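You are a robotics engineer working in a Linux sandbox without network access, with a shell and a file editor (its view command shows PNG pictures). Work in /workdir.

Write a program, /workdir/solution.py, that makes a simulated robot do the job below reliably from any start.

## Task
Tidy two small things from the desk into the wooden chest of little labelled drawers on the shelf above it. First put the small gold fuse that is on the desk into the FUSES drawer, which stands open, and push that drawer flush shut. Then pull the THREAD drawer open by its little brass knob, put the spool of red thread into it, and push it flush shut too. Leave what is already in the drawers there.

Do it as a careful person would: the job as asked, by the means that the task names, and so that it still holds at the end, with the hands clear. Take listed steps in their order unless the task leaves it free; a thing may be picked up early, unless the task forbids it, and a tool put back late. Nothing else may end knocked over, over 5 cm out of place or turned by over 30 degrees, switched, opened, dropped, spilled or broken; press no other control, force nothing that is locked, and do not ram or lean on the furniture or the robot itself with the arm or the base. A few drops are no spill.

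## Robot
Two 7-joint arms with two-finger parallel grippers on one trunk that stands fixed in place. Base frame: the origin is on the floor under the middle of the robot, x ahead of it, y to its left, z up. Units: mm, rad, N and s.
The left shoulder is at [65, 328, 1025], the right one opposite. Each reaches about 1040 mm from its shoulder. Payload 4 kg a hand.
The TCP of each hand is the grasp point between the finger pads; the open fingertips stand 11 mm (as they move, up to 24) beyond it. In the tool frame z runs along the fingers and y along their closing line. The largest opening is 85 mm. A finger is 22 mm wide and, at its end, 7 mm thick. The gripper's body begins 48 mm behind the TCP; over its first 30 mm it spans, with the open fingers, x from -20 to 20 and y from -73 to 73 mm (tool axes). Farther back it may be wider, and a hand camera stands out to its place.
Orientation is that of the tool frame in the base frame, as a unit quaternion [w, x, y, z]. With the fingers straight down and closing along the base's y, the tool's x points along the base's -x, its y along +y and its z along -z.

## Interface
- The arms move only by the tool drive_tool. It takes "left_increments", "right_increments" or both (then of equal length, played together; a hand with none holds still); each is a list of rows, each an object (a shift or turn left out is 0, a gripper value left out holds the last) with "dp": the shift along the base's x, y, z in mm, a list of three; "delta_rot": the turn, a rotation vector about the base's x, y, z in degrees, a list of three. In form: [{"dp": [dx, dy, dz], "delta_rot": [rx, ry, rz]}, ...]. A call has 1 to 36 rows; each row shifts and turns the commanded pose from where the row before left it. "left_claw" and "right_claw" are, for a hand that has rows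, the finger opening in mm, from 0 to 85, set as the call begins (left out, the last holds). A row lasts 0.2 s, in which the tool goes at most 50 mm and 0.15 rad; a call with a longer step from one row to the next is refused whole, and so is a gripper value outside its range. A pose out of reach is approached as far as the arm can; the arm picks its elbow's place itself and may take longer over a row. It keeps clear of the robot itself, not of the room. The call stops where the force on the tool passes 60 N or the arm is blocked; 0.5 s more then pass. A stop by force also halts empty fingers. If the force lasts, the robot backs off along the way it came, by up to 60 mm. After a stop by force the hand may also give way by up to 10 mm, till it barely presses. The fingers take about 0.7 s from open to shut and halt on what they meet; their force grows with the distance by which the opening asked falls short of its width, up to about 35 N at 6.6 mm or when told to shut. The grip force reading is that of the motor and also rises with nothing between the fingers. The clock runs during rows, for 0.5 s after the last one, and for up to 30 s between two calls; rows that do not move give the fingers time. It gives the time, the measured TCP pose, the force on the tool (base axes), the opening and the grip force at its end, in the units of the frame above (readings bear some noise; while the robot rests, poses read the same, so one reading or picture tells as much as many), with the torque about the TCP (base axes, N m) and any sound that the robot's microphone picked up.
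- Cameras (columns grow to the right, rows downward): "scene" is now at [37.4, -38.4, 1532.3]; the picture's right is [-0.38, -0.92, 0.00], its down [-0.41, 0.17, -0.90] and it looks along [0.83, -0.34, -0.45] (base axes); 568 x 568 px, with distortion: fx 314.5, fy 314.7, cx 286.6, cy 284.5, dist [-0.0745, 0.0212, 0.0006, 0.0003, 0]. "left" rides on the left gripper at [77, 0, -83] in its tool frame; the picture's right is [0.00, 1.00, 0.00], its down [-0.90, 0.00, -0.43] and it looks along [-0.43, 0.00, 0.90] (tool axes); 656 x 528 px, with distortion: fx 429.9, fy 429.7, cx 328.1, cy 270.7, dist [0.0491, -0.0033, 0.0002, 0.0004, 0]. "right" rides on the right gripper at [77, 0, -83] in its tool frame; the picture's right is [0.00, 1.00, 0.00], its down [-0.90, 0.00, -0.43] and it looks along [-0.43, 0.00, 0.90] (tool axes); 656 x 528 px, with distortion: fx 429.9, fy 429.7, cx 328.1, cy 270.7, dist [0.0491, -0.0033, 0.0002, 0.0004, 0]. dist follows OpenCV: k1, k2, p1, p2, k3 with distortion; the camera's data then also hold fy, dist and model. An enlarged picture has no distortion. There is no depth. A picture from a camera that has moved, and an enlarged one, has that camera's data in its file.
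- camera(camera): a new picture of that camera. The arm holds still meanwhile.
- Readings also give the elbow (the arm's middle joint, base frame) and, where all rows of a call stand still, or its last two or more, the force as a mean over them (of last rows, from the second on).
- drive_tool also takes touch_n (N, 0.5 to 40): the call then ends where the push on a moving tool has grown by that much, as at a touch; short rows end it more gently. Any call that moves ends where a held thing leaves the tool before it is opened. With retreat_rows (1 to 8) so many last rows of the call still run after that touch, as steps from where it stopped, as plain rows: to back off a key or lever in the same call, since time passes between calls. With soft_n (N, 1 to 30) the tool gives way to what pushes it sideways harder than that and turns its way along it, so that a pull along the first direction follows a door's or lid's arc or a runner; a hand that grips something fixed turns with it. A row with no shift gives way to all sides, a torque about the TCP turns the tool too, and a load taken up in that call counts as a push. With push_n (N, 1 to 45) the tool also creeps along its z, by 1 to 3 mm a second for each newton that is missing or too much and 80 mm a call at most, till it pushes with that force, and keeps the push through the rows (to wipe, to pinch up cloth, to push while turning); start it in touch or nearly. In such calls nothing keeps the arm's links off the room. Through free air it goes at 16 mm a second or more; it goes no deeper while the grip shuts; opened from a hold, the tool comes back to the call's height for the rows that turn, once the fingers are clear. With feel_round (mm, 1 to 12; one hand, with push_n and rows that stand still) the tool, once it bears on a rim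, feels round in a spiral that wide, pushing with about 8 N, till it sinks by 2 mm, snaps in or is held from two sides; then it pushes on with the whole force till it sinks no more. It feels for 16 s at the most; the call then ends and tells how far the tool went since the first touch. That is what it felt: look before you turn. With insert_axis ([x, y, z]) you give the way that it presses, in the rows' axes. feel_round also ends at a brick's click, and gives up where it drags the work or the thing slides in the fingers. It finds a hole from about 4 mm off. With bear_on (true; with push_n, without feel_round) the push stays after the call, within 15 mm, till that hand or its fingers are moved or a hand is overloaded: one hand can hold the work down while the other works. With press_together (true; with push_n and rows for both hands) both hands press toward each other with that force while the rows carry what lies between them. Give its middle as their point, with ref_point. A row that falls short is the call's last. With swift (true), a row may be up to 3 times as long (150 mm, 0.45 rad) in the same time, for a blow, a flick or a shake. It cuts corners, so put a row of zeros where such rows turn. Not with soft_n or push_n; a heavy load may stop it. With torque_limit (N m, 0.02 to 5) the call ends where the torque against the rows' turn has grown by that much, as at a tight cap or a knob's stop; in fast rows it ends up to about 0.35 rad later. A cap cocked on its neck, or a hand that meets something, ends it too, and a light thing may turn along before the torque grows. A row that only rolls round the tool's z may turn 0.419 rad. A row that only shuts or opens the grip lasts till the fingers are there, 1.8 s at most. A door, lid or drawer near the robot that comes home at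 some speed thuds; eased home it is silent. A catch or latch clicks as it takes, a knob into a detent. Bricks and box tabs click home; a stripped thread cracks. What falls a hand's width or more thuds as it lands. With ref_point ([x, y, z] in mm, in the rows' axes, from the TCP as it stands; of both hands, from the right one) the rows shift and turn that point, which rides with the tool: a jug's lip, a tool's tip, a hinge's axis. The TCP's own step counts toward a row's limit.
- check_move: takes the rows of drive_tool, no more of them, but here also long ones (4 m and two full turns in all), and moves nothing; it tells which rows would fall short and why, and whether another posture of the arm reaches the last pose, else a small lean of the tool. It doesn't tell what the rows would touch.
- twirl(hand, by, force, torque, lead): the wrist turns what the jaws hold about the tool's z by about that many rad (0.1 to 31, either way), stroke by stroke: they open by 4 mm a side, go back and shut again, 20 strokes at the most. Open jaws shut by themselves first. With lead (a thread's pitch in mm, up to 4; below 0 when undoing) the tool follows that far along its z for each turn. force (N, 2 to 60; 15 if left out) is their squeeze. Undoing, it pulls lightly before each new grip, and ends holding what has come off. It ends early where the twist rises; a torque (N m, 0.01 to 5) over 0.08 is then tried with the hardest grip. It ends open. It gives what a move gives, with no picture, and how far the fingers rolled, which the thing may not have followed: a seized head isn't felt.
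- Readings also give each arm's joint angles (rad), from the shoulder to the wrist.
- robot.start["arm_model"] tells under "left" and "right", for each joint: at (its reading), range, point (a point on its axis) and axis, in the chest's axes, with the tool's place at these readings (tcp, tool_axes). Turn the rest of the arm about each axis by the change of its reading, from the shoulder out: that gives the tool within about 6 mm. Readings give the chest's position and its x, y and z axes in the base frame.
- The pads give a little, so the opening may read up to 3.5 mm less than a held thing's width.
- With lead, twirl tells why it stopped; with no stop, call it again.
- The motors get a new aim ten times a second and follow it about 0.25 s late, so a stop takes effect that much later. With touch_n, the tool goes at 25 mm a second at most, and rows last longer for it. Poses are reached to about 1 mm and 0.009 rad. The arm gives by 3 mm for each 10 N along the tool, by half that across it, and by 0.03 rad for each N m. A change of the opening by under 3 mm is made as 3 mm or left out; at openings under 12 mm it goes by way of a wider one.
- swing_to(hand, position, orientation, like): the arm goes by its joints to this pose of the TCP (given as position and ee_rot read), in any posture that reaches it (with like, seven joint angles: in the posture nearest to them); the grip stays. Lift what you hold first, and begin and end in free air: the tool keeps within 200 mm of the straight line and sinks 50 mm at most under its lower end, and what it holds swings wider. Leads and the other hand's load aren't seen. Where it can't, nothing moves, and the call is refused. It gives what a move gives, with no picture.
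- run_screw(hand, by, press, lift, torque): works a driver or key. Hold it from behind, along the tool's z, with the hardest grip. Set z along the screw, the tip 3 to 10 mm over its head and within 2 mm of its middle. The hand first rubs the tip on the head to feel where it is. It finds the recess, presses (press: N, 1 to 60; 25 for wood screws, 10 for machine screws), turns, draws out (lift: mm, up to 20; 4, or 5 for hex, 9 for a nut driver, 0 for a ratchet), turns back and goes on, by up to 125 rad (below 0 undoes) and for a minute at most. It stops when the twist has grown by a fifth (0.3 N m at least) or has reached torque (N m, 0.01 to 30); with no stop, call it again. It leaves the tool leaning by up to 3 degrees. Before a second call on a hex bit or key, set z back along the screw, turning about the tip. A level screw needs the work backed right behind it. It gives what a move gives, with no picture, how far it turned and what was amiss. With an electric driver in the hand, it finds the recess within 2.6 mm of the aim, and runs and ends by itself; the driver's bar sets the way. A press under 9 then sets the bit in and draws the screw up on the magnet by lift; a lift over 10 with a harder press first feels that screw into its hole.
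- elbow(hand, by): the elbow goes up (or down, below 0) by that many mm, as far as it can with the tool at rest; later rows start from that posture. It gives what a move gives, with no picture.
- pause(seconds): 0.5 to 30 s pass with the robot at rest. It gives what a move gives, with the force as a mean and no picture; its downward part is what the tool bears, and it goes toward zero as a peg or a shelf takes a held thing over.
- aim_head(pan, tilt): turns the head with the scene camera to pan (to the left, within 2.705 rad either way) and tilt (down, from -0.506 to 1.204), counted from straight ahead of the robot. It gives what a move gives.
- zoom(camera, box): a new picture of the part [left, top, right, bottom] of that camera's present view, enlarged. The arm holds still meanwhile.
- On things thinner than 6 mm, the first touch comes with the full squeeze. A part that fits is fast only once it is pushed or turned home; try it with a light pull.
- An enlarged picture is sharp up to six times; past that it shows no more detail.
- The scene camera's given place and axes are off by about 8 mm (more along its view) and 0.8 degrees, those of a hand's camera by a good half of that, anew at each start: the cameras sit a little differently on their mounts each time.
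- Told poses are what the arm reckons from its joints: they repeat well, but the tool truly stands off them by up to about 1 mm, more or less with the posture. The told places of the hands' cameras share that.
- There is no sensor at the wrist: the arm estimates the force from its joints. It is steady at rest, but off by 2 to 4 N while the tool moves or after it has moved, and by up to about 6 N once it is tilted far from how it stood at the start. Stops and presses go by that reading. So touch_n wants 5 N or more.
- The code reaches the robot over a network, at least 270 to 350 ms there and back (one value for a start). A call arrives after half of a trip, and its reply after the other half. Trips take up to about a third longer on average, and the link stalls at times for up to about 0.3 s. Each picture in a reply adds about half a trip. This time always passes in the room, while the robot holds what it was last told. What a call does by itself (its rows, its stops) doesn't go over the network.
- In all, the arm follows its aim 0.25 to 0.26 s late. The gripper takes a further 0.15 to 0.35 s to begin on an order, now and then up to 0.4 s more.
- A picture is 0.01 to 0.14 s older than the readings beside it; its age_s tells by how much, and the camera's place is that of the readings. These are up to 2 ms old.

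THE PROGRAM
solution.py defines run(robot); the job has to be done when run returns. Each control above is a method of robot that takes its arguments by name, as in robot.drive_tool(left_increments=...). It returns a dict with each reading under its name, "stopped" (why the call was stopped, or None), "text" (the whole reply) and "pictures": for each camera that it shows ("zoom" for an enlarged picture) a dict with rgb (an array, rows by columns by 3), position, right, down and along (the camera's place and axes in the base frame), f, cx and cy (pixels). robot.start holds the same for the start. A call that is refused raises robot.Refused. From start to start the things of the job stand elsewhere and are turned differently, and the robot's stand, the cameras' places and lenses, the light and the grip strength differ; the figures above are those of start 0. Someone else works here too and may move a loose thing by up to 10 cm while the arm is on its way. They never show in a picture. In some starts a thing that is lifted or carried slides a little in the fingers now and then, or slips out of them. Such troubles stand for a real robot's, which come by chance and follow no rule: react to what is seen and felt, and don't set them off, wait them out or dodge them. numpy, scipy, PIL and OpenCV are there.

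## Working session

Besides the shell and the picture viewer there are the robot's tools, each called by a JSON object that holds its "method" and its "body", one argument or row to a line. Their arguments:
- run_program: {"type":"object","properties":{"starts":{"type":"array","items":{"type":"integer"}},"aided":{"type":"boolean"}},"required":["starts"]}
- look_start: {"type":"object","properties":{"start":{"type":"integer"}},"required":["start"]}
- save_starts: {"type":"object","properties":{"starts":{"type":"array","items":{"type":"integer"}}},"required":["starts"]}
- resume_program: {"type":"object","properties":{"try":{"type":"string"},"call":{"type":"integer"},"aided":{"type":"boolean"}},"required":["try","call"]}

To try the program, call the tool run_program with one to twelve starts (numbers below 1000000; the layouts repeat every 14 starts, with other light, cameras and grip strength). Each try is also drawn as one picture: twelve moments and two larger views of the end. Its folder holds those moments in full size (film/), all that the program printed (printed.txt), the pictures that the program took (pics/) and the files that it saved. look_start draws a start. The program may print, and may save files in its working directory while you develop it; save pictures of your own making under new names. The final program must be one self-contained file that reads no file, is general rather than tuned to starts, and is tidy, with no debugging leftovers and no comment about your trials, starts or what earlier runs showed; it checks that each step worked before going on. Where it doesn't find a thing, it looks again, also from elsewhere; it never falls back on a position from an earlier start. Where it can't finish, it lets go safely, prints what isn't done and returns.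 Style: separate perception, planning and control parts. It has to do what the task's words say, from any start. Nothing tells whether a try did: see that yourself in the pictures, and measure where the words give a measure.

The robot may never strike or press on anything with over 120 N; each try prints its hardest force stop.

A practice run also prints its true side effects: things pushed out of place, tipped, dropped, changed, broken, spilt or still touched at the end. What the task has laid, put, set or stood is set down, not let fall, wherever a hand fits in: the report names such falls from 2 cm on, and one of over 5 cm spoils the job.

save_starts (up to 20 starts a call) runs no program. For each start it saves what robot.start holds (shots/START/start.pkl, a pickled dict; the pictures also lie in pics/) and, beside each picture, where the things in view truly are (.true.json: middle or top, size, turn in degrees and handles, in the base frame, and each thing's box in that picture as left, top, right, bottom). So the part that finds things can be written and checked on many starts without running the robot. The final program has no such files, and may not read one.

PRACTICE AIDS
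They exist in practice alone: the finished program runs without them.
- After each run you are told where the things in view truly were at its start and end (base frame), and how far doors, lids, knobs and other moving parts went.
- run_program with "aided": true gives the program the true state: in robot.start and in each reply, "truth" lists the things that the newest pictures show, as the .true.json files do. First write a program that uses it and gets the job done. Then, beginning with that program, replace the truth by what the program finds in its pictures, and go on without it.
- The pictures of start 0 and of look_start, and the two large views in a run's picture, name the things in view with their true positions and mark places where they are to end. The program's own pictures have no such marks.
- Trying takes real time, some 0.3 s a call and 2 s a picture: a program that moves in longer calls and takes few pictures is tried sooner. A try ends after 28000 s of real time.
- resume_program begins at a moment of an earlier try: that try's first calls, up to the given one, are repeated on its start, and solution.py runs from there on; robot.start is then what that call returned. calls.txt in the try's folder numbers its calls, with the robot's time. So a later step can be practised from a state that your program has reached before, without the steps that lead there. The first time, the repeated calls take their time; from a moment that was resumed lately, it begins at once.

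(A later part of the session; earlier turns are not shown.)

```bash
cd /workdir && cat src/c_desk.py src/c_things.py
```

```text
# ======================================================================================
# Perception: the desk and what is in the way on it
# ======================================================================================

USUAL_DESK_Z, DESK_Z_RANGE = 750.0, 70.0
DESK_DEPTH = 500.0      # the most that the desk reaches out before the chest
CLUTTER_HEIGHT = 170.0


def grain(view):
    """The fine pattern of a picture, scaled to a like contrast everywhere, and its contrast."""
    shade = np.log(view.rgb.mean(-1) + 8.0)
    fine = blur(shade, 1.1) - blur(shade, 3.5)
    return fine / np.sqrt(blur(fine ** 2, 5.0) + 0.003 ** 2), np.sqrt(blur(fine ** 2, 3.0))


def level_grid(frame, xs, ys):
    return plane_grid(frame.origin, frame.axes[:, 0], frame.axes[:, 1], xs, ys)


def measure_desk_height(views, spot, reach):
    """The height, within reach of a spot's, at which the views agree on the desk's grain around it; or None."""
    if len(views) < 3:
        return None
    grains, span = [grain(view)[0] for view in views], np.arange(-130.0, 130.0, 2.5)

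    def agreement(z):
        points = level_grid(Pose(np.r_[spot[:2], z], np.eye(3)), span, span)
        patches = [view.sample(image, points) for view, image in zip(views, grains)]
        return np.mean(np.sum(patches, 0) ** 2 - np.sum(np.square(patches), 0)) / (len(views) * (len(views) - 1))

    coarse = max(spot[2] + np.arange(-reach, reach + 1.0, 2.0), key=agreement)
    fine = max(coarse + np.arange(-2.0, 2.1, 0.25), key=agreement)
    return float(fine) if agreement(fine) > 0.04 else None


def bare_ground(views, points):
    """For each view, which of the desk's points it shows, and which of them it shows bare."""
    patches, energies = ([view.sample(image, points) for view, image in zip(views, images)]
                         for images in zip(*map(grain, views)))
    shown = [ndimage.binary_erosion(view.sample(view.clear, points) > 0.99, iterations=2) for view in views]
    bare = [np.zeros(points.shape[:2], bool) for _ in views]
    for i, j in combinations(range(len(views)), 2):
        (dx, dy), _ = cv2.phaseCorrelate(patches[i] * shown[j], patches[j] * shown[i])
        other = ndimage.shift(patches[j], np.clip([-dy, -dx], -2.0, 2.0), order=1)
        match = blur(patches[i] * other, 3.0) / np.sqrt(blur(patches[i] ** 2, 3.0) * blur(other ** 2, 3.0) + 0.01)
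        agreed = (match > 0.62) & shown[i] & shown[j]
        for k in (i, j) if agreed.any() else ():
            agreed &= energies[k] < 2.6 * np.median(energies[k][agreed])
        islands = ndimage.label(ndimage.binary_opening(agreed, iterations=3))[0]
        agreed = ndimage.binary_dilation((islands > 0) & (np.bincount(islands.ravel())[islands] > 500), iterations=2)
        bare[i] |= agreed
        bare[j] |= agreed
    return shown, bare


class DeskMap:
    """What stands on the desk round a thing. Space is free where a view shows the desk's grain through it."""

    STEP, VOXEL = 1.5, 3.0
    DEPTH_WEIGHTS = (1.0, 1.0, 0.4)     # the tops of things are carved less closely than their sides
    XS, YS = np.arange(-300.0, 180.0, STEP), np.arange(-270.0, 270.0, STEP)

    def __init__(self, views, frame, thing_points):
        """The frame lies on the desk under the thing, with x toward the wall."""
        self.frame = frame
        shown, bare = bare_ground(views, level_grid(frame, self.XS, self.YS))
        eyes = [frame.into(view.pose().origin) for view in views]
        self.open_ground = np.any(bare, 0)
        self.stands_free = 0.0
        for eye, mask in zip(eyes, bare):
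            shadow = np.zeros(mask.shape, np.uint8)
            cells = self.cells_behind(eye, frame.into(thing_points))
            cv2.fillConvexPoly(shadow, cv2.convexHull(cells[:, ::-1].astype(np.int32)), 1)
            distance = self.STEP * ndimage.distance_transform_edt(shadow == 0)
            free = mask[(distance > 9.0) & (distance < 18.0)].mean()
            self.stands_free = max(self.stands_free, free)
            mask |= distance < (8.0 if free > 0.55 else 0.0)
        on_desk = (np.arange(len(self.XS)) > np.argmax(self.open_ground.sum(1) > 25) + 8)[:, None]
        self.heights = self.carve(eyes, bare, [mask & on_desk for mask in shown])
        own = np.zeros(self.heights.shape, bool)
        own[tuple(np.round(self.index(thing_points)[:, :2]).astype(int).T)] = True
        self.heights[ndimage.distance_transform_edt(~ndimage.binary_fill_holes(own), self.VOXEL) < 10.0] = 0.0
        solid = np.arange(0.0, CLUTTER_HEIGHT + 30.0, self.VOXEL) < self.heights[..., None]
        solid[0, 0, 0] = True
        self.distances = self.VOXEL * (ndimage.distance_transform_edt(~solid)
                                       - ndimage.distance_transform_edt(solid, self.DEPTH_WEIGHTS))

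    def cells_behind(self, eye, points):
        """The cells of the desk that an eye sees through these points."""
        ground = eye[:2] + (points[:, :2] - eye[:2]) * eye[2] / (eye[2] - points[:, 2:])
        cells = np.round((ground - [self.XS[0], self.YS[0]]) / self.STEP).astype(int)
        return np.clip(cells, 0, [len(self.XS) - 1, len(self.YS) - 1])

    def carve(self, eyes, bare, shown):
        """The heights of what rises from the desk and is seen by the views, but seen through by none."""
        heights, corner = np.arange(0.0, CLUTTER_HEIGHT, self.VOXEL), np.array([self.XS[0], self.YS[0]])
        size = np.array([len(self.YS), len(self.XS)]) * self.STEP // self.VOXEL

        def behind(eye, mask, height):
            scale = eye[2] / (eye[2] - height)
            shift = (1.0 - scale) * (eye[:2] - corner) / self.STEP
            return cv2.warpAffine(np.uint8(mask), np.c_[np.eye(2) * scale * self.VOXEL / self.STEP, shift[::-1]],
                                  size.astype(int), flags=cv2.INTER_NEAREST | cv2.WARP_INVERSE_MAP)

        free, seen = (np.dstack([sum(behind(eye, mask, height) for eye, mask in zip(eyes, masks)) for height in heights])
                      for masks in (bare, [ndimage.binary_erosion(mask, iterations=4) for mask in shown]))
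        bodies = ndimage.label(ndimage.binary_opening((seen >= 2) & (free == 0), np.ones((2, 2, 1))))[0]
        solid = (bodies > 0) & np.isin(bodies, bodies[..., 0])
        return (solid * (heights + self.VOXEL)).max(2)

    def index(self, points):
        return (self.frame.into(points) - [self.XS[0], self.YS[0], 0.0]) / self.VOXEL

    def gaps(self, points):
        """The distance of each point from the other things on the desk; below 0 inside them."""
        index = np.maximum(self.index(points), [-np.inf, -np.inf, 0.0])
        return ndimage.map_coordinates(self.distances, index.T, order=1, cval=50.0)

    def roomiest_spot(self):
        """The place on the desk nearby that has the most bare ground about it."""
        room = ndimage.distance_transform_edt(np.pad(self.open_ground, 1), sampling=self.STEP)[1:-1, 1:-1]
        merit = np.minimum(room, 70.0) - 0.05 * np.hypot(*np.meshgrid(self.XS + 150.0, self.YS, indexing="ij"))
        i, j = np.unravel_index(merit.argmax(), merit.shape)
        return self.frame.out([self.XS[i], self.YS[j], 0.0])


# ======================================================================================
# Perception: the fuse and the spool
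# ======================================================================================

CROP_REACH, CROP_SIZE = 46.0, 72        # mm round a thing, and pixels across them
GLARE = 240
SURE_LIKENESS, GOOD_PROMISE, FAIR_PROMISE = 0.55, 0.55, 0.2
THING_AREA = 200.0


def tints(view):
    """Hue and strength of each pixel's colour as a complex number, against the greyish ground around it."""
    red, green, blue = np.moveaxis(np.log(blur(view.rgb, 0.7) + 6.0), -1, 0)
    tint = 2.0 * (red - green) + 1j * (green - blue)
    usable = (view.clear > 0) & (green > np.log(40.0)) & (red < np.log(245.0))
    greyish = tint[usable & (np.abs(tint - (0.25 + 0.12j)) < 0.5)]
    tint -= np.median(greyish.real) + 1j * np.median(greyish.imag) if len(greyish) > 500 else 0.25 + 0.12j
    ground = np.zeros_like(tint)
    for reach in (0.25, 0.18):
        weight = np.float32(usable & (np.abs(tint - ground) < reach))
        ground = (blur(weight * tint.real, 22.0) + 1j * blur(weight * tint.imag, 22.0)) / (blur(weight, 22.0) + 0.01)
    return tint - ground


def colour_share(tint, colour):
    """How surely each pixel has the colour, from 0 to 1."""
    off_hue = wrap(np.degrees(np.angle(tint)) - colour.hue) / colour.spread
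    strength = np.abs(tint) / colour.strength
    return np.float32(np.clip(np.minimum(strength - 0.5, colour.excess - strength), 0.0, 1.0) / (1.0 + off_hue ** 6))


class Crop:
    """The part of a view round one place, as evidence for the colours of a kind of thing."""

    def __init__(self, view, tint, kind, place):
        self.view, self.kind, self.eye, self.rims = view, kind, view.pose().origin, kind.rims()
        self.middle = view.project(place)
        self.step = 2 * CROP_REACH / CROP_SIZE * view.focal[0] / max(view.pose().into(place)[2], 30.0)
        span = (np.arange(CROP_SIZE) - (CROP_SIZE - 1) / 2) * self.step
        grid = (np.dstack(np.meshgrid(span, span)) + self.middle).astype(np.float32)
        real, imag, self.clear = (cv2.remap(np.float32(image), grid, None, cv2.INTER_LINEAR)
                                  for image in (tint.real, tint.imag, view.clear * (view.rgb[..., 2] < GLARE)))
        self.shares = np.array([colour_share(real + 1j * imag, colour) for colour in kind.colours])
        self.tinted = np.clip(np.hypot(real, imag) / 0.3 - 0.7, 0.0, 1.0)
        self.evidence = (2.0 * self.shares - 1.0) * self.clear

    def draw(self, pose):
        """For each colour, how much of each pixel a thing at that pose covers with it."""
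        fine = 3
        pixels = ((self.view.project(pose.out(self.rims)) - self.middle) / self.step + CROP_SIZE / 2) * fine - 0.5
        height, parts, colours = pose.into(self.eye)[2], self.kind.parts, self.kind.colours
        canvas = np.zeros((CROP_SIZE * fine, CROP_SIZE * fine), np.uint8)
        for k in sorted(range(len(parts)), key=lambda k: -max(parts[k][2] - height, height - parts[k][3])):
            hull = cv2.convexHull(np.round(np.clip(pixels[k], -999, 999) * 16).astype(np.int32))
            cv2.fillConvexPoly(canvas, hull, 1 + colours.index(parts[k][0]), shift=4)
        return np.array([cv2.resize(np.float32(canvas == 1 + k), (CROP_SIZE, CROP_SIZE), interpolation=cv2.INTER_AREA)
                         for k in range(len(colours))])

    def support(self, pose):
        return float((self.draw(pose) * self.evidence).sum())

    def tally(self, pose):
        """Pixels covered, of these visible, and of these as expected: by colour, and last for the grey ground."""
        drawn = self.draw(pose)
        whole = np.uint8(drawn.sum(0) > 0.5)
        halo = cv2.dilate(whole, np.ones((13, 13), np.uint8)) - cv2.dilate(whole, np.ones((3, 3), np.uint8))
        covered = np.array([*drawn, halo])
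        visible = covered * self.clear
        return np.array([covered, visible, visible * [*self.shares, 1.0 - self.tinted]]).sum((2, 3))


@dataclass
class Sighting:
    """A thing's pose (its middle, with z along its axis), and how well the pictures bear it out."""
    pose: Pose
    likeness: float     # of what is seen of it, from 0 to 1
    promise: float      # the likeness, lessened where it lies, is partly hidden or shows little of its own colour


def is_lying(pose):
    return abs(pose.axes[2, 2]) < 0.5


def best_fit(crops, pose_of, steps, penalty=lambda x: 0.0):
    """The pose, among those that pose_of makes from a few numbers, that the crops support most."""
    def cost(x):
        return penalty(x) - sum(crop.support(pose_of(x)) for crop in crops)

    simplex = np.vstack([np.zeros(len(steps)), np.diag(steps)])
    fit = minimize(cost, simplex[0], method="Nelder-Mead",
                   options={"initial_simplex": simplex, "xatol": 0.15, "fatol": 1.0, "maxfev": 60 * len(steps)})
    pose = pose_of(fit.x)
    covered, visible, found = sum(crop.tally(pose) for crop in crops)
    shares, area = (found + 10.0) / (visible + 10.0), max(visible[:-1].sum(), 120.0 * len(crops))
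    likeness = found[:-1].sum() / area * min(1.0, 0.5 + shares[:-1].min()) * min(1.0, 0.1 + shares[-1])
    telling = found[crops[0].kind.colours.index(crops[0].kind.own_colour)] / area
    promise = likeness * visible.sum() / (covered.sum() + 1.0) * min(1.0, 0.5 + 3.0 * telling)
    return Sighting(pose, likeness, promise * (0.7 if is_lying(pose) else 1.0))


def resting_poses(kind, place):
    """The ways in which a thing may rest on a place of the desk: on either end, or lying."""
    ends = [np.eye(3)] if kind.reversible else [np.eye(3), turn("x", 180.0)]
    sides = [turn("z", heading) @ turn("y", 90.0 + kind.slant)
             for heading in np.arange(0.0, 180.0 if kind.reversible else 360.0, 45.0)]
    return [Pose(place - (kind.points() @ axes[2]).min() * UP, axes) for axes in ends + sides]


def fit_resting(views, tint_maps, kind, starts):
    """Slide a thing, and turn it if it lies, from these poses till it fits the views best."""
    crops = [Crop(view, tint, kind, starts[0].origin) for view, tint in zip(views, tint_maps)]
    shifts = np.vstack([np.zeros(3), 7.0 * ring(6), 14.0 * ring(10)])

    def support(pose):
        return sum(crop.support(pose) for crop in crops)

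    def refine(start):
        return best_fit(crops, lambda x: Pose(start.origin + [*x[:2], 0.0], turn("z", 4.0 * x[2:].sum()) @ start.axes),
                        [3.0] * (3 if is_lying(start) else 2))

    starts = [max((start.shifted(shift) for shift in shifts), key=support) for start in starts]
    return max(map(refine, sorted(starts, key=support)[-3:]), key=lambda sighting: support(sighting.pose))


def find_things(view, kind, desk_z, spot, reach):
    """Sightings, best first, of what looks like a thing of that kind resting on the desk within reach of a spot."""
    tint, sightings = tints(view), []
    for colour in kind.colours:
        mask = cv2.morphologyEx(np.uint8(colour_share(tint, colour) * view.clear > 0.5), cv2.MORPH_OPEN,
                                np.ones((3, 3), np.uint8))
        _, _, stats, middles = cv2.connectedComponentsWithStats(mask)
        places = view.on_level(middles, desk_z + kind.half_height)
        depths = view.pose().into(places)[:, 2]
        sizes = stats[:, cv2.CC_STAT_AREA] * (depths / view.focal[0]) ** 2 / (4 * kind.radius * kind.half_height)
        likely = [k for k in range(1, len(sizes)) if 0.08 < sizes[k] < 2.0 and np.linalg.norm(places[k] - spot) < reach]
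        for k in sorted(likely, key=lambda k: abs(np.log(sizes[k] / 0.5)))[:8]:
            sightings.append(fit_resting([view], [tint], kind, resting_poses(kind, np.r_[places[k, :2], desk_z])))
    return sorted(sightings, key=lambda sighting: -sighting.promise)


def locate_near(views, kind, spot, reach):
    """The pose of a thing within reach of a spot on the desk, if all the views together bear it out; or None."""
    places = [spot]
    for view in views[::2]:
        for sighting in find_things(view, kind, spot[2], spot, reach)[:2]:
            if all(np.linalg.norm((sighting.pose.origin - place)[:2]) > 12.0 for place in places):
                places.append(np.r_[sighting.pose.origin[:2], spot[2]])
    tint_maps = [tints(view) for view in views]
    best = max((fit_resting(views, tint_maps, kind, resting_poses(kind, place)) for place in places),
               key=lambda sighting: sighting.likeness)
    return best.pose if best.likeness > SURE_LIKENESS else None


def standing_spools(view, drawer):
    """Places (x, y in the drawer's frame) of the spools that stand in an open drawer, by their pale tops."""
    step, radius, top = 1.0, SPOOL.radius, FLOOR_Z + 2 * SPOOL.half_height
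    inner = DRAWER_HALF_WIDTH - DRAWER_WALL
    xs, ys = np.arange(-10.0, 130.0, step), np.arange(-inner - 8.0, inner + 8.5, step)
    shade = view.sample(np.log(blur(view.rgb[..., 0], 1.0) + 10.0), level_grid(drawer.at([0, 0, top]), xs, ys))
    round_ = ring(36)[:, :2]
    middles = np.dstack(np.meshgrid(xs, ys, indexing="ij")).reshape(-1, 2)
    middles = middles[(middles[:, 0] > DRAWER_WALL + radius - 2) & (middles[:, 0] < 112.0)
                      & (np.abs(middles[:, 1]) < inner - radius + 2)]

    def circles(r):
        return ndimage.map_coordinates(shade, ((middles[:, None] + r * round_ - [xs[0], ys[0]]) / step).T, order=1)

    steps = np.clip((circles(radius - 2.0) - circles(radius + 2.0)) / 0.25, -1.0, 1.0).mean(0)
    found = []
    for k in np.argsort(-steps):
        if steps[k] < 0.72:
            break
        if all(np.linalg.norm(middles[k] - other) > 1.7 * radius for other in found):
            near = (np.linalg.norm(middles - middles[k], axis=1) < 4.0) & (steps > steps[k] - 0.05)
            found.append(middles[near].mean(0))
    return found


def changed_area(before, after, drawer, opening):
    """How much (square mm) of what two views show through a drawer's mouth has changed; 0 unless from one place."""
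    if before.told.distance(after.told)[0] > 6.0:
        return 0
    inner = DRAWER_HALF_WIDTH - DRAWER_WALL - 3.0
    mouth = level_grid(drawer.at([0, 0, RIM_Z]), np.arange(DRAWER_WALL + 3.0, opening - 3.0), np.arange(-inner, inner))
    old, new = (view.sample(np.log(blur(view.rgb, 1.5) + 15.0), mouth) for view in (before, after))
    kernel = np.ones((5, 5), np.uint8)
    new -= np.median(new - old, axis=(0, 1))
    change = np.maximum(new - cv2.dilate(old, kernel), cv2.erode(old, kernel) - new).max(-1)
    return int(ndimage.binary_opening(change > 0.15).sum())
```

```bash
cd /workdir && cat src/f_arm.py src/g_plan.py
```

```text
# ======================================================================================
# Planning: the arm and the room that it needs
# ======================================================================================

CAMERA_PLACE, CAMERA_ALONG = np.array([77.0, 0.0, -83.0]), unit([-0.43, 0.0, 0.90])
LINK_RADIUS, IDLE_ARM_RADIUS = 50.0, 90.0
MAX_BEND = 112.0
STIFFNESS = np.array([2.0, 0.0, 5.0, 0.0, 0.7, 0.0, 0.7])     # of each joint, against leaving its easy angle
EASY_BENDS, PARK_BENDS, STRAIGHT_WRIST = (0.3, 1.5, 0.7), (-0.3, 2.15, 0.7), (-0.25, 2.1, 0.1)
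TRAVEL_HEIGHT = 190.0   # of the fingers, over the clutter on the desk
CLOSE_EYES = ((-215.0, -45.0, 340.0), (-185.0, 65.0, 340.0), (-50.0, 50.0, 330.0), (-80.0, -60.0, 330.0))
SIDE_EYES = ((-60.0, -170.0, 330.0), (-90.0, -290.0, 315.0), (-330.0, 0.0, 310.0),
             (-90.0, 290.0, 315.0), (-60.0, 170.0, 330.0))


def looking_at(target, heading, pitch, distance, roll=0.0):
    """The tool pose whose camera looks at the target from that distance."""
    axes = tool_axes(heading, pitch, roll)
    return Pose(target - axes @ (CAMERA_PLACE + distance * CAMERA_ALONG), axes)


class Arm:
    """The measures of one arm, and its postures with the elbow up."""

    def __init__(self, start, side):
        model = start["arm_model"][side]
        trunk = Pose(np.array(start["chest position"]), np.array(start["chest axes"]).T)
        self.pivots, self.axes = trunk.out(model["point"]), np.array([unit(trunk.axes @ a) for a in model["axis"]])
        self.angles, self.limits = np.array(model["at"]), np.array(model["range"]).T + [[0.02], [-0.02]]
        self.tool = Pose(trunk.out(model["tcp"]), trunk.axes @ np.array(model["tool_axes"]).T)
        self.shoulder = self.pivots[1]
        links = np.diff([*self.pivots[1::2], self.tool.origin], axis=0)
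        self.upper, self.fore, self.hand = np.linalg.norm(links, axis=1)
        self.idle_arm = None    # points along the middle of the other arm

    def untwisted(self, heading, bends):
        """Joint angles with the whole arm in one upright plane, and shoulder, elbow and wrist bent by so much."""
        shoulder, elbow, wrist = bends
        return np.array([np.radians(heading) * self.axes[0, 2], shoulder, 0.0, elbow, 0.0, wrist, 0.0])

    def tool_at(self, angles):
        origin, axes = self.tool.origin, self.tool.axes
        spins = Rotation.from_rotvec(self.axes * (angles - self.angles)[:, None]).as_matrix()
        for pivot, spin in zip(self.pivots[::-1], spins[::-1]):
            origin, axes = pivot + spin @ (origin - pivot), spin @ axes
        return Pose(origin, axes)

    def postures(self, pose):
        """Joint angles for the pose with the elbow up, the least twisted first."""
        easy = self.untwisted(self.heading_to(pose.origin), EASY_BENDS)

        def misses(angles):
            tool = self.tool_at(angles)
            return np.r_[tool.origin - pose.origin, 150.0 * (tool.axes - pose.axes).ravel(),
                         STIFFNESS * (angles - easy)]

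        found = []
        for wrist in ((0, 0.7, 0), (1.3, -0.7, -1.3), (-1.3, -0.7, 1.3), (0, 0.7, 2.4), (0, 0.7, -2.4)):
            fit = least_squares(misses, np.r_[easy[:4], wrist], bounds=self.limits, max_nfev=40, ftol=1e-4)
            if np.abs(fit.fun[:12]).max() < 4.0 and all(np.abs(fit.x - other).max() > 0.5 for other in found):
                found.append(fit.x)
        return sorted(found, key=lambda angles: np.sum((angles - easy)[::2] ** 4))

    def heading_to(self, point):
        return heading_of(point - self.shoulder)

    def wrist(self, pose):
        return pose.origin - self.hand * pose.axes[:, 2]

    def elbow(self, pose):
        span = self.wrist(pose) - self.shoulder
        length, along = np.linalg.norm(span), unit(span)
        ahead = min((self.upper ** 2 - self.fore ** 2 + length ** 2) / (2 * length), self.upper)
        return self.shoulder + ahead * along + np.sqrt(self.upper ** 2 - ahead ** 2) * unit(UP - along[2] * along)

    def bend(self, pose):
        return np.degrees(np.arccos(np.clip(unit(self.wrist(pose) - self.elbow(pose)) @ pose.axes[:, 2], -1, 1)))

    def spare_reach(self, pose):
        """How far the wrist is from the limits of its stretch and fold; below 0 when out of reach."""
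        length = np.linalg.norm(self.wrist(pose) - self.shoulder)
        spare = min(self.upper + self.fore - 12.0 - length, length - 265.0)
        return spare if spare < 0 else min(spare, 3.0 * (MAX_BEND - self.bend(pose)))

    def link_middles(self, pose):
        return np.linspace(self.wrist(pose), self.elbow(pose), 8)


def chest_boxes(chest):
    """Opposite corners, in the chest's frame, of the wall, the shelf, the knobs and the open drawers."""
    far, lowest = 5000.0, CELL[1] * min(row for _, row in chest.cells)
    boxes = [[(DRAWER_LENGTH, -far, -far), (far, far, far)],
             [(0.0, -far, lowest - SHELF_DROP - BRACKET_DROP), (far, far, far)],
             [(-SHELF_LEDGE, -far, lowest - SHELF_DROP), (far, far, lowest + UNDERSIDE_Z - 5.0)]]
    side, wall, knob = DRAWER_HALF_WIDTH, DRAWER_WALL, KNOB_RADIUS
    for cell in chest.cells:
        opening = chest.openings.get(cell, 0.0)
        parts = [[(-KNOB_LENGTH, -knob, KNOB_Z - knob), (0.0, knob, KNOB_Z + knob)]]
        if opening > 1.0:
            parts += [[(0.0, -side, UNDERSIDE_Z), (wall, side, RIM_Z)],
                      [(0.0, -side, UNDERSIDE_Z), (opening, wall - side, RIM_Z)],
                      [(0.0, side - wall, UNDERSIDE_Z), (opening, side, RIM_Z)],
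                      [(0.0, -side, UNDERSIDE_Z), (opening, side, FLOOR_Z)]]
        boxes += list(np.add(parts, [-opening, *(CELL * cell)]))
    return np.array(boxes)


def chest_clearance(chest, points):
    """The least distance from the points to the chest, its shelf and the wall (up to 90)."""
    local, least = chest.frame.into(points), 90.0
    boxes = chest_boxes(chest)
    near = ((boxes[:, 0] < local.max(0) + least) & (boxes[:, 1] > local.min(0) - least)).all(1)
    for low, high in boxes[near]:
        least = min(least, np.sqrt((np.maximum(np.maximum(low - local, local - high), 0.0) ** 2).sum(1).min()))
    return least


def between(poses, step, spin=0.12):
    """Poses in small steps along the way through the given ones, without the first."""
    steps = []
    for start, end in zip(poses, poses[1:]):
        shift, angle = start.distance(end)
        count = max(1, int(np.ceil(max(shift / step, angle / spin))))
        steps += [start.toward(end, (k + 1) / count) for k in range(count)]
    return steps


def room_at(arm, chest, pose, shape):
    """The clearance of a hand with that shape, and of its forearm, from the chest and from the idle arm."""
    def clearance(points):
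        return min(chest_clearance(chest, points), cdist(points, arm.idle_arm).min() - IDLE_ARM_RADIUS)

    return min(clearance(pose.out(shape)), clearance(arm.link_middles(pose)) - LINK_RADIUS + 10.0)


def way_length(poses):
    return sum(start.distance(end)[0] + 1.0 for start, end in zip(poses, poses[1:]))


def routes(arm, chest, start, goal, shape):
    """Ways from the start to the goal that are in reach and clear: first with a wide berth, and the shortest first."""
    shape = shape[::5]
    room = min(room_at(arm, chest, start, shape), room_at(arm, chest, goal, shape)) - 2.0
    spare = min(0.0, arm.spare_reach(start), arm.spare_reach(goal)) - 1.0
    first, last = chest.frame.into([start.origin, goal.origin])
    middle = (first + last) / 2

    def via(x, y, z, share):
        return Pose(chest.frame.out([x, y, z]), start.toward(goal, share).axes)

    ways = [[]]
    for x in (-130.0, -190.0, -250.0, -320.0, -400.0):
        ways += [[via(x, y, z, share)] for y in (middle[1], middle[1] - 150.0, middle[1] + 150.0)
                 for z in (first[2], middle[2], last[2]) for share in (0.0, 0.5, 1.0)]
        ways += [[via(min(x, first[0]), first[1], first[2] + rise * (last[2] - first[2]), 0.0),
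                  via(min(x, last[0]), last[1], last[2], 1.0)] for rise in (0.0, 0.4)]
    ways.sort(key=lambda way: way_length([start, *way, goal]))
    for berth in (min(room, 42.0), min(room, 15.0)):
        for way in ways:
            steps = between([start, *way, goal], 25.0)
            if all(arm.spare_reach(pose) >= spare for pose in steps) and \
                    all(room_at(arm, chest, pose, shape) >= berth for pose in steps):
                yield [*way, goal]


def swing_is_clear(arm, chest, start, goal, shape):
    """Whether all joints can turn together between two (pose, joint angles), well clear of chest and desk."""
    (first, now), (last, angles) = start, goal
    margin = min(38.0, room_at(arm, chest, first, shape) - 3.0, room_at(arm, chest, last, shape) - 3.0)
    lowest = min(pose.out(shape)[:, 2].min() for pose in (first, last))
    lowest -= np.clip(lowest - USUAL_DESK_Z - CLUTTER_HEIGHT - 20.0, 20.0, 42.0)
    shares = np.linspace(0.0, 1.0, 5 + int(np.abs(angles - now).max() / 0.08))
    offset = first.origin - arm.tool_at(now).origin
    path = (arm.tool_at(now + share * (angles - now)).shifted(offset) for share in shares)
    return margin > 10.0 and all(np.linalg.norm(pose.origin - first.toward(last, share).origin) < 160.0
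                                 and pose.out(shape)[:, 2].min() > lowest
                                 and room_at(arm, chest, pose, shape) > margin - 3.0
                                 for pose, share in zip(path, shares))


def plan_swings(arm, chest, now, start, goal, shape):
    """Lists of stops (pose, joint angles), best first, by which to swing to the goal and arrive little twisted.

    The wrist may turn over on the straight way, or else before the shoulder with the hand in line with the forearm.
    """
    unwound = arm.untwisted(arm.heading_to((start.origin + goal.origin) / 2), STRAIGHT_WRIST)
    poses = [start.toward(goal, share) for share in (0.0, 0.25, 0.5, 0.75)] + [arm.tool_at(unwound), goal]

    @lru_cache(None)
    def stops(k):
        return [(poses[k], angles) for angles in {0: [now], 4: [unwound]}.get(k) or arm.postures(poses[k])]

    def ways_to(stop, before):
        for choice, other in enumerate(stops(before)):
            if swing_is_clear(arm, chest, other, stop, shape[::5]) and first_way_to(before, choice) is not None:
                yield first_way_to(before, choice) + [stop]

    @lru_cache(None)
    def first_way_to(k, choice):
        return next((way for before in range(k) for way in ways_to(stops(k)[choice], before)), None) if k else []

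    def cost(way):
        return np.abs(way[-1][1][2::2]).max() + 0.1 * len(way) + way_length([start] + [pose for pose, _ in way]) / 800

    for stop in stops(5)[:1]:
        yield from ways_to(stop, 0)
    yield from sorted((way for rank, stop in enumerate(stops(5)) for before in range(0 if rank else 1, 5)
                       for way in ways_to(stop, before)), key=cost)


def first_in_reach(arm, chest, poses):
    """The first of the poses that the arm reaches with the open hand well clear of the chest, or None."""
    shape = hand_points(WIDE_OPEN)[::5]
    return next((pose for pose in poses
                 if arm.spare_reach(pose) > 10.0 and room_at(arm, chest, pose, shape) > 17.0), None)


def label_viewpoints(arm, chest, cell):
    """Poses from which to see the labels near a drawer, turned about all axes to show the camera's mount."""
    middle = np.mean([chest.slot(other).origin for other in chest.cells], axis=0)
    target = 0.55 * chest.slot(cell).origin + 0.45 * middle
    heading = chest.heading + np.clip(wrap(arm.heading_to(target) - chest.heading) / 2, -12.0, 12.0)
    turns = [(0, 12, 0), (-25, 5, 35), (-30, 25, 0), (-25, 0, -40), (0, 25, -35), (25, 5, -35), (30, 25, 0), (25, 0, 40)]
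    poses = [first_in_reach(arm, chest, (looking_at(target, heading + share * yaw, share * pitch, distance, roll)
                                         for share in (1.0, 0.6) for distance in (310.0, 270.0)))
             for yaw, pitch, roll in turns]
    return [pose for pose in poses if pose is not None]


def search_viewpoints(arm, chest, focus):
    """Poses from which to look over the desk, beginning near a spot on it: first from afar, then from other sides."""
    first = chest.frame.into(focus)
    spots = [chest.frame.out([x, first[1] + y, first[2]]) for y in (0.0, 250.0, -250.0, 500.0, -500.0)
             for x in ([first[0]] if abs(y) > 300.0 else [first[0], -60.0 if first[0] < -150.0 else -300.0])]
    for swerve, pitches, distances in ((0.0, (30.0, 40.0, 50.0), (560.0, 480.0, 420.0)),
                                       (40.0, (45.0, 35.0, 55.0), (420.0, 480.0)),
                                       (-40.0, (45.0, 35.0, 55.0), (420.0, 480.0))):
        for spot in sorted(spots, key=lambda spot: abs(chest.frame.into(spot)[0] - first[0])):
            pose = first_in_reach(arm, chest, (looking_at(spot, arm.heading_to(spot) + swerve, pitch, distance)
                                               for distance in distances for pitch in pitches))
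            if pose is not None:
                yield pose


def survey_viewpoints(arm, chest, spot, eyes):
    """Poses with the camera at these places about a spot on the desk, to see it and the ground before it."""
    natural = wrap(arm.heading_to(spot) - chest.heading)
    frame = Pose(spot, turn("z", chest.heading + 0.5 * natural))

    def tries(eye):
        for back in (0.0, 60.0, -50.0):
            place = frame.out(np.subtract(eye, [back, 0.0, 0.0]))
            for share in (0.16, 0.08):
                heading = heading_of(frame.axes[:, 0]) - share * eye[1]
                ahead, _, height = (frame.out([-50.0, 0.0, 0.0]) - place) @ turn("z", heading)
                pitch = min(np.degrees(np.arctan2(-height, ahead) + np.arcsin(CAMERA_ALONG[0])), 50.0)
                for more in (0.0, 12.0, -12.0, 22.0):
                    axes = tool_axes(heading, pitch + more)
                    yield Pose(place - axes @ CAMERA_PLACE, axes)

    return [pose for pose in (first_in_reach(arm, chest, tries(eye)) for eye in eyes) if pose is not None]


def drawer_viewpoints(arm, chest, cell):
    """Poses from which to see a drawer's label aslant, together with the labels around it."""
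    drawer = chest.drawer(cell)
    target = (drawer.origin + chest.slot(cell).origin) / 2 + 35.0 * UP
    lean = np.clip(wrap(arm.heading_to(target) - chest.heading), -15.0, 15.0)
    poses = (looking_at(target, chest.heading + yaw, pitch, distance)
             for distance, pitch in ((250.0, 12.0), (290.0, 5.0)) for yaw in (lean, lean - 20.0, lean + 20.0))
    return [pose for pose in poses if first_in_reach(arm, chest, [pose])]


def inside_viewpoints(arm, chest, cell):
    """Poses from which to see down into an open drawer."""
    drawer = chest.drawer(cell)
    target = drawer.out([chest.openings[cell] / 2 + 5.0, 0.0, RIM_Z - 25.0])
    lean = np.clip(wrap(arm.heading_to(target) - chest.heading), -10.0, 10.0)
    poses = (looking_at(target, chest.heading + yaw, pitch, distance) for pitch in (36.0, 30.0, 24.0, 18.0)
             for distance in (190.0, 175.0) for yaw in (lean, lean - 20.0, lean + 20.0))
    return [pose for pose in poses if first_in_reach(arm, chest, [pose])]


def knob_grip(chest, cell, opening):
    """The pose of a hand that holds the knob of a drawer at that opening."""
    axes = tool_axes(chest.heading, 15.0)
    return Pose(chest.drawer(cell, opening).out([-KNOB_HEAD, 0.0, KNOB_Z]) - 12.0 * axes[:, 2], axes)


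def knob_touch(chest, cell, opening):
    """The pose of a shut hand whose fingertips touch the knob of a drawer at that opening."""
    axes = tool_axes(chest.heading, 6.0)
    return Pose(chest.drawer(cell, opening).out([-KNOB_LENGTH, 0.0, KNOB_Z]) - fingertip(0.0) * axes[:, 2], axes)


# ======================================================================================
# Planning: grips, and places in a drawer
# ======================================================================================

PAD_SPARE = 7.0     # by which a thing may stand off its place and still be caught by the pads


@dataclass
class Hold:
    """A thing as it sits between the fingers."""
    kind: Kind
    pose: Pose      # in the tool frame
    width: float

    @property
    def release_opening(self):
        return round(self.width + 5.0)

    @property
    def bite(self):
        """How far the pads reach past the thing's axis, near the end that they hold."""
        ends = self.pose.out(np.outer([-1.0, 1.0], UP) * (self.kind.half_height - 5.0))
        return fingertip(self.width) - ends[np.abs(ends[:, 0]).argmin(), 2]

    def points(self):
        return self.pose.out(self.kind.points())


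@dataclass
class Grip:
    hold: Hold
    pose: Pose
    opening: int
    clearance: float
    for_drawer: bool    # whether the thing can go into the drawer as it is then held
    cost: float
    high: Pose = None


@dataclass
class Placing:
    front: Pose
    over: Pose
    low: Pose
    pitch: float
    fall: float
    gap: float


def standing_hold(kind, pitch, height, flipped=False):
    """The hold on a standing thing with the pads' lowest corner at that height, and nearly on its axis."""
    sign, level = (-1.0 if flipped else 1.0), height - kind.half_height
    width = 2 * max(radius for _, radius, *ends in kind.parts if max(sign * np.array(ends)) > level + 1.0)
    axes, slope, length = tool_axes(0.0, pitch), np.tan(np.radians(np.clip(pitch, 1.0, 89.0))), kind.half_height - level
    beyond = max(0.0, PAD_SPARE - length * slope) - max(0.0, PAD_SPARE - length / slope)
    tool = Pose([beyond, 0.0, level] - axes @ [-PAD_HALF_WIDTH, 0.0, fingertip(width)], axes)
    return Hold(kind, Pose(tool.into(np.zeros(3)), axes.T @ turn("x", 180.0 * flipped)), width)


def grip_poses(arm, kind, thing, desk_z, drawer_pitch, height):
    """All ways to take a resting thing, each with its pitch against the thing and its swerve from the arm's line."""
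    natural = arm.heading_to(thing.origin)
    if not is_lying(thing):
        for pitch in np.r_[drawer_pitch + np.array([0.0, 4.0, 8.0]), np.arange(88.0, drawer_pitch + 12.0, -9.0)]:
            hold = standing_hold(kind, pitch, height, flipped=thing.axes[2, 2] < 0)
            for swerve in np.arange(-120.0, 121.0, 6.0):
                axes = tool_axes(natural + swerve, pitch)
                yield hold, Pose(thing.origin - axes @ hold.pose.origin, axes), pitch, swerve
        return
    for flipped in (False, True):
        top = thing.axes[:, 2] * (-1.0 if flipped else 1.0)
        side = unit(np.cross(UP, top))
        down = np.cross(side, top)
        for pitch in np.r_[drawer_pitch, drawer_pitch - 8.0, 20.0, 10.0, 0.0, -15.0, -30.0, -45.0]:
            hold = standing_hold(kind, pitch, kind.lying_grip, flipped)
            axes = np.c_[down, side, top] @ tool_axes(0.0, pitch)
            pose = Pose(thing.origin - axes @ hold.pose.origin, axes)
            lowest = pose.out(np.vstack(finger_parts(round(hold.width))))[:, 2].min()
            pose = pose.shifted((desk_z + 2.5 - lowest) * down / down[2])
            yield (Hold(kind, Pose(pose.into(thing.origin), hold.pose.axes), hold.width), pose, pitch,
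                   wrap(heading_of(top) - natural))


def raised(arm, chest, pose, shape):
    """The pose lifted clear of the clutter as far as the shelf and the arm's reach allow, or None."""
    for rise in (TRAVEL_HEIGHT, 155.0, 120.0, 90.0):
        steps = between([pose, pose.shifted(rise * UP)], 40.0)
        if all(arm.spare_reach(step) > 0.0 and room_at(arm, chest, step, shape[::5]) > 12.0 for step in [pose] + steps):
            return steps[-1]
    return None


def plan_grips(arm, chest, desk, kind, thing, drawer_pitch, failed):
    """Grips, best first: clear of the other things, unlike those that failed, and at the pitch for the drawer."""
    grips, desk_z = [], desk.frame.origin[2]
    for rank, height in enumerate(kind.grip_heights):
        for hold, pose, pitch, swerve in grip_poses(arm, kind, thing, desk_z, drawer_pitch, height):
            tilt = abs(pitch - drawer_pitch)
            doubt = sum(np.exp(-(shift / 40.0) ** 2 - (angle / 0.3) ** 2) for shift, angle in map(pose.distance, failed))
            for play in (8.0, 4.0) if arm.spare_reach(pose) > 0.0 else ():
                opening = round((2 * kind.radius if is_lying(thing) else hold.width) + 2 * play)
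                points = pose.out(hand_points(opening))
                behind_fingers = pose.into(points)[:, 2] < -30.0
                clearance = min(desk.gaps(points).min(), points[behind_fingers, 2].min() - desk_z)
                cost = (0.4 * max(0.0, 14.0 - clearance) ** 2 + 300.0 * doubt + 15.0 * tilt / kind.max_tilt
                        + 60.0 * (tilt > kind.max_tilt) + 0.04 * abs(swerve) + 3.0 * rank + (8.0 - play)
                        + 0.05 * max(0.0, 60.0 - arm.spare_reach(pose))
                        + is_lying(thing) * max(0.0, 7.0 - hold.bite) ** 2)
                grips.append(Grip(hold, pose, opening, clearance, tilt <= kind.max_tilt, cost))
    for grip in sorted(grips, key=lambda grip: grip.cost):
        grip.high = raised(arm, chest, grip.pose, hand_points(grip.opening))
        if grip.high is not None:
            yield grip


def plan_moves_aside(arm, chest, desk, grip, drawer_pitch):
    """Poses (high, low), best first, that set a thing down where it can be taken anew for the drawer."""
    kind, middle = grip.hold.kind, grip.pose.out(grip.hold.pose.origin)
    spot = np.r_[desk.roomiest_spot()[:2], middle[2]]
    shape, options = hand_points(grip.opening), []
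    for spin in np.arange(-120.0, 121.0, 15.0):
        low = Pose(spot + turn("z", spin) @ (grip.pose.origin - middle), turn("z", spin) @ grip.pose.axes)
        high, clearance = raised(arm, chest, low, shape), desk.gaps(low.out(shape)).min()
        if high is not None and clearance > 5.0:
            ease = max(arm.spare_reach(pose) - 0.3 * abs(swerve) for _, pose, pitch, swerve in
                       grip_poses(arm, kind, Pose(spot, low.axes @ grip.hold.pose.axes), desk.frame.origin[2],
                                  drawer_pitch, kind.grip_heights[0]) if pitch == drawer_pitch)
            options.append((0.1 * abs(spin) - min(ease, 40.0) - min(clearance, 20.0), high, low))
    return [option[1:] for option in sorted(options, key=lambda option: option[0])]


class DrawerMap:
    """An open drawer from above, in its own frame: what a hand must keep over, and a thing beside."""

    XS, YS = np.arange(-60.0, 200.0), np.arange(-130.0, 131.0)
    MARGIN = 2.5

    def __init__(self, opening, spools):
        x, y = np.meshgrid(self.XS, self.YS, indexing="ij")
        side, margin = np.abs(y), self.MARGIN
        to_walls = np.minimum(x - DRAWER_WALL, DRAWER_HALF_WIDTH - DRAWER_WALL - side)
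        to_spools = np.min([np.hypot(x - a, y - b) - SPOOL.radius for a, b in spools] + [to_walls + 99.0], axis=0)
        self.gap = np.minimum(to_walls, to_spools)
        on_drawer = (x > -margin) & (side < DRAWER_HALF_WIDTH + margin)
        self.ground = margin + np.select([on_drawer & (to_walls < margin), to_spools < margin, on_drawer],
                                         [RIM_Z, FLOOR_Z + 2 * SPOOL.half_height, FLOOR_Z], KNOB_Z + KNOB_RADIUS)
        off_knob = np.abs(y - CELL[0] * np.round(y / CELL[0])) - KNOB_RADIUS
        self.overhung = x > opening - 2 * margin - KNOB_LENGTH * (off_knob < 2 * margin)

    def read(self, layer, places, points):
        """The layer's values under the points, for each of the places that they are moved to."""
        i, j = (np.clip(np.round(places[:, None, k] + points[None, :, k] - span[0]).astype(int), 0, len(span) - 1)
                for k, span in enumerate((self.XS, self.YS)))
        return layer[i, j]


def underside(points, depth):
    """The lowest of the points in each small square of the ground, within that depth of the very lowest."""
    points = points[np.argsort(points[:, 2])]
    points = points[points[:, 2] < points[0, 2] + depth]
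    return points[np.unique(np.round(points[:, 0] / 2.0) * 1000 + np.round(points[:, 1] / 2.0), return_index=True)[1]]


def plan_placings(arm, chest, cell, spools, hold_at):
    """Ways, best first, to let a thing go low and upright on free floor; hold_at gives the hold for a pitch."""
    drawer, opening = chest.drawer(cell), chest.openings[cell]
    chart, natural = DrawerMap(opening, spools), wrap(arm.heading_to(drawer.origin) - chest.heading)
    grid = np.dstack(np.meshgrid(np.arange(20.0, opening - 10.0, 2.0), np.arange(-28.0, 29.0))).reshape(-1, 2)
    roomy = chart.read(chart.gap, grid, np.zeros((1, 2)))[:, 0]
    grid = grid[roomy > min(hold_at(30.0).kind.radius + 1.0, roomy.max() - 1.0) + max(0.0, roomy.max() - 25.0)]
    options = []
    for pitch in np.arange(15.0, 50.0, 3.0):
        hold = hold_at(pitch)
        shape = np.vstack([hand_points(hold.release_opening), *finger_parts(round(hold.width))[::5]])
        for yaw in np.arange(-54.0, 55.0, 6.0):
            axes = tool_axes(yaw, pitch)
            hand, thing = ((points - hold.pose.origin) @ axes.T for points in (shape, hold.points()))
            tilt = np.degrees(np.arccos(min(1.0, abs((axes @ hold.pose.axes)[2, 2]))))
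            over_z = RIM_Z + max(14.0 - thing[:, 2].min(), 6.0 - hand[:, 2].min())

            def tool_at(x, y, z):
                return Pose(drawer.out([x, y, z] - axes @ hold.pose.origin), drawer.axes @ axes)

            if arm.spare_reach(tool_at(30.0, 0.0, over_z)) < -10.0:
                continue
            gaps = chart.read(chart.gap, grid, underside(thing, 50.0)).min(1)
            places, gaps = grid[gaps > 1.5], gaps[gaps > 1.5]
            both = np.vstack([hand, thing])
            upper = both[(both[:, 0] > -25.0) & (both[:, 2] + over_z > CELL[1] + KNOB_Z - KNOB_RADIUS - 5.0)]
            free = ~chart.read(chart.overhung, places, upper[::3]).any(1)
            places, gaps, lower = places[free], gaps[free], underside(hand, 45.0)
            rest_z = FLOOR_Z - thing[:, 2].min()
            low_z = np.maximum((chart.read(chart.ground, places, lower) - lower[:, 2]).max(1), rest_z + 1.0)
            costs = (low_z - rest_z + 0.25 * np.maximum(0.0, 11.0 - gaps) ** 2 + 12.0 * (tilt / hold.kind.max_tilt) ** 2
                     + 0.03 * abs(yaw - natural))
            for k in np.argsort(costs)[:150:3]:
                over, low = tool_at(*places[k], over_z), tool_at(*places[k], low_z[k])
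                front = over.shifted(-(places[k, 0] + 85.0) * drawer.axes[:, 0])
                spare = arm.spare_reach(over)
                if spare > 0.0:
                    options.append((costs[k] + 0.2 * max(0.0, 15.0 - spare), shape, hold,
                                    Placing(front, over, low, pitch, low_z[k] - rest_z, gaps[k])))
    for _, shape, hold, placing in sorted(options, key=lambda option: option[0]):
        if all(arm.spare_reach(pose) > 0.0 and room_at(arm, chest, pose, np.vstack([shape, hold.points()])) > 1.5
               for pose in between([placing.low, placing.low, placing.over, placing.front], 15.0)):
            yield placing
```

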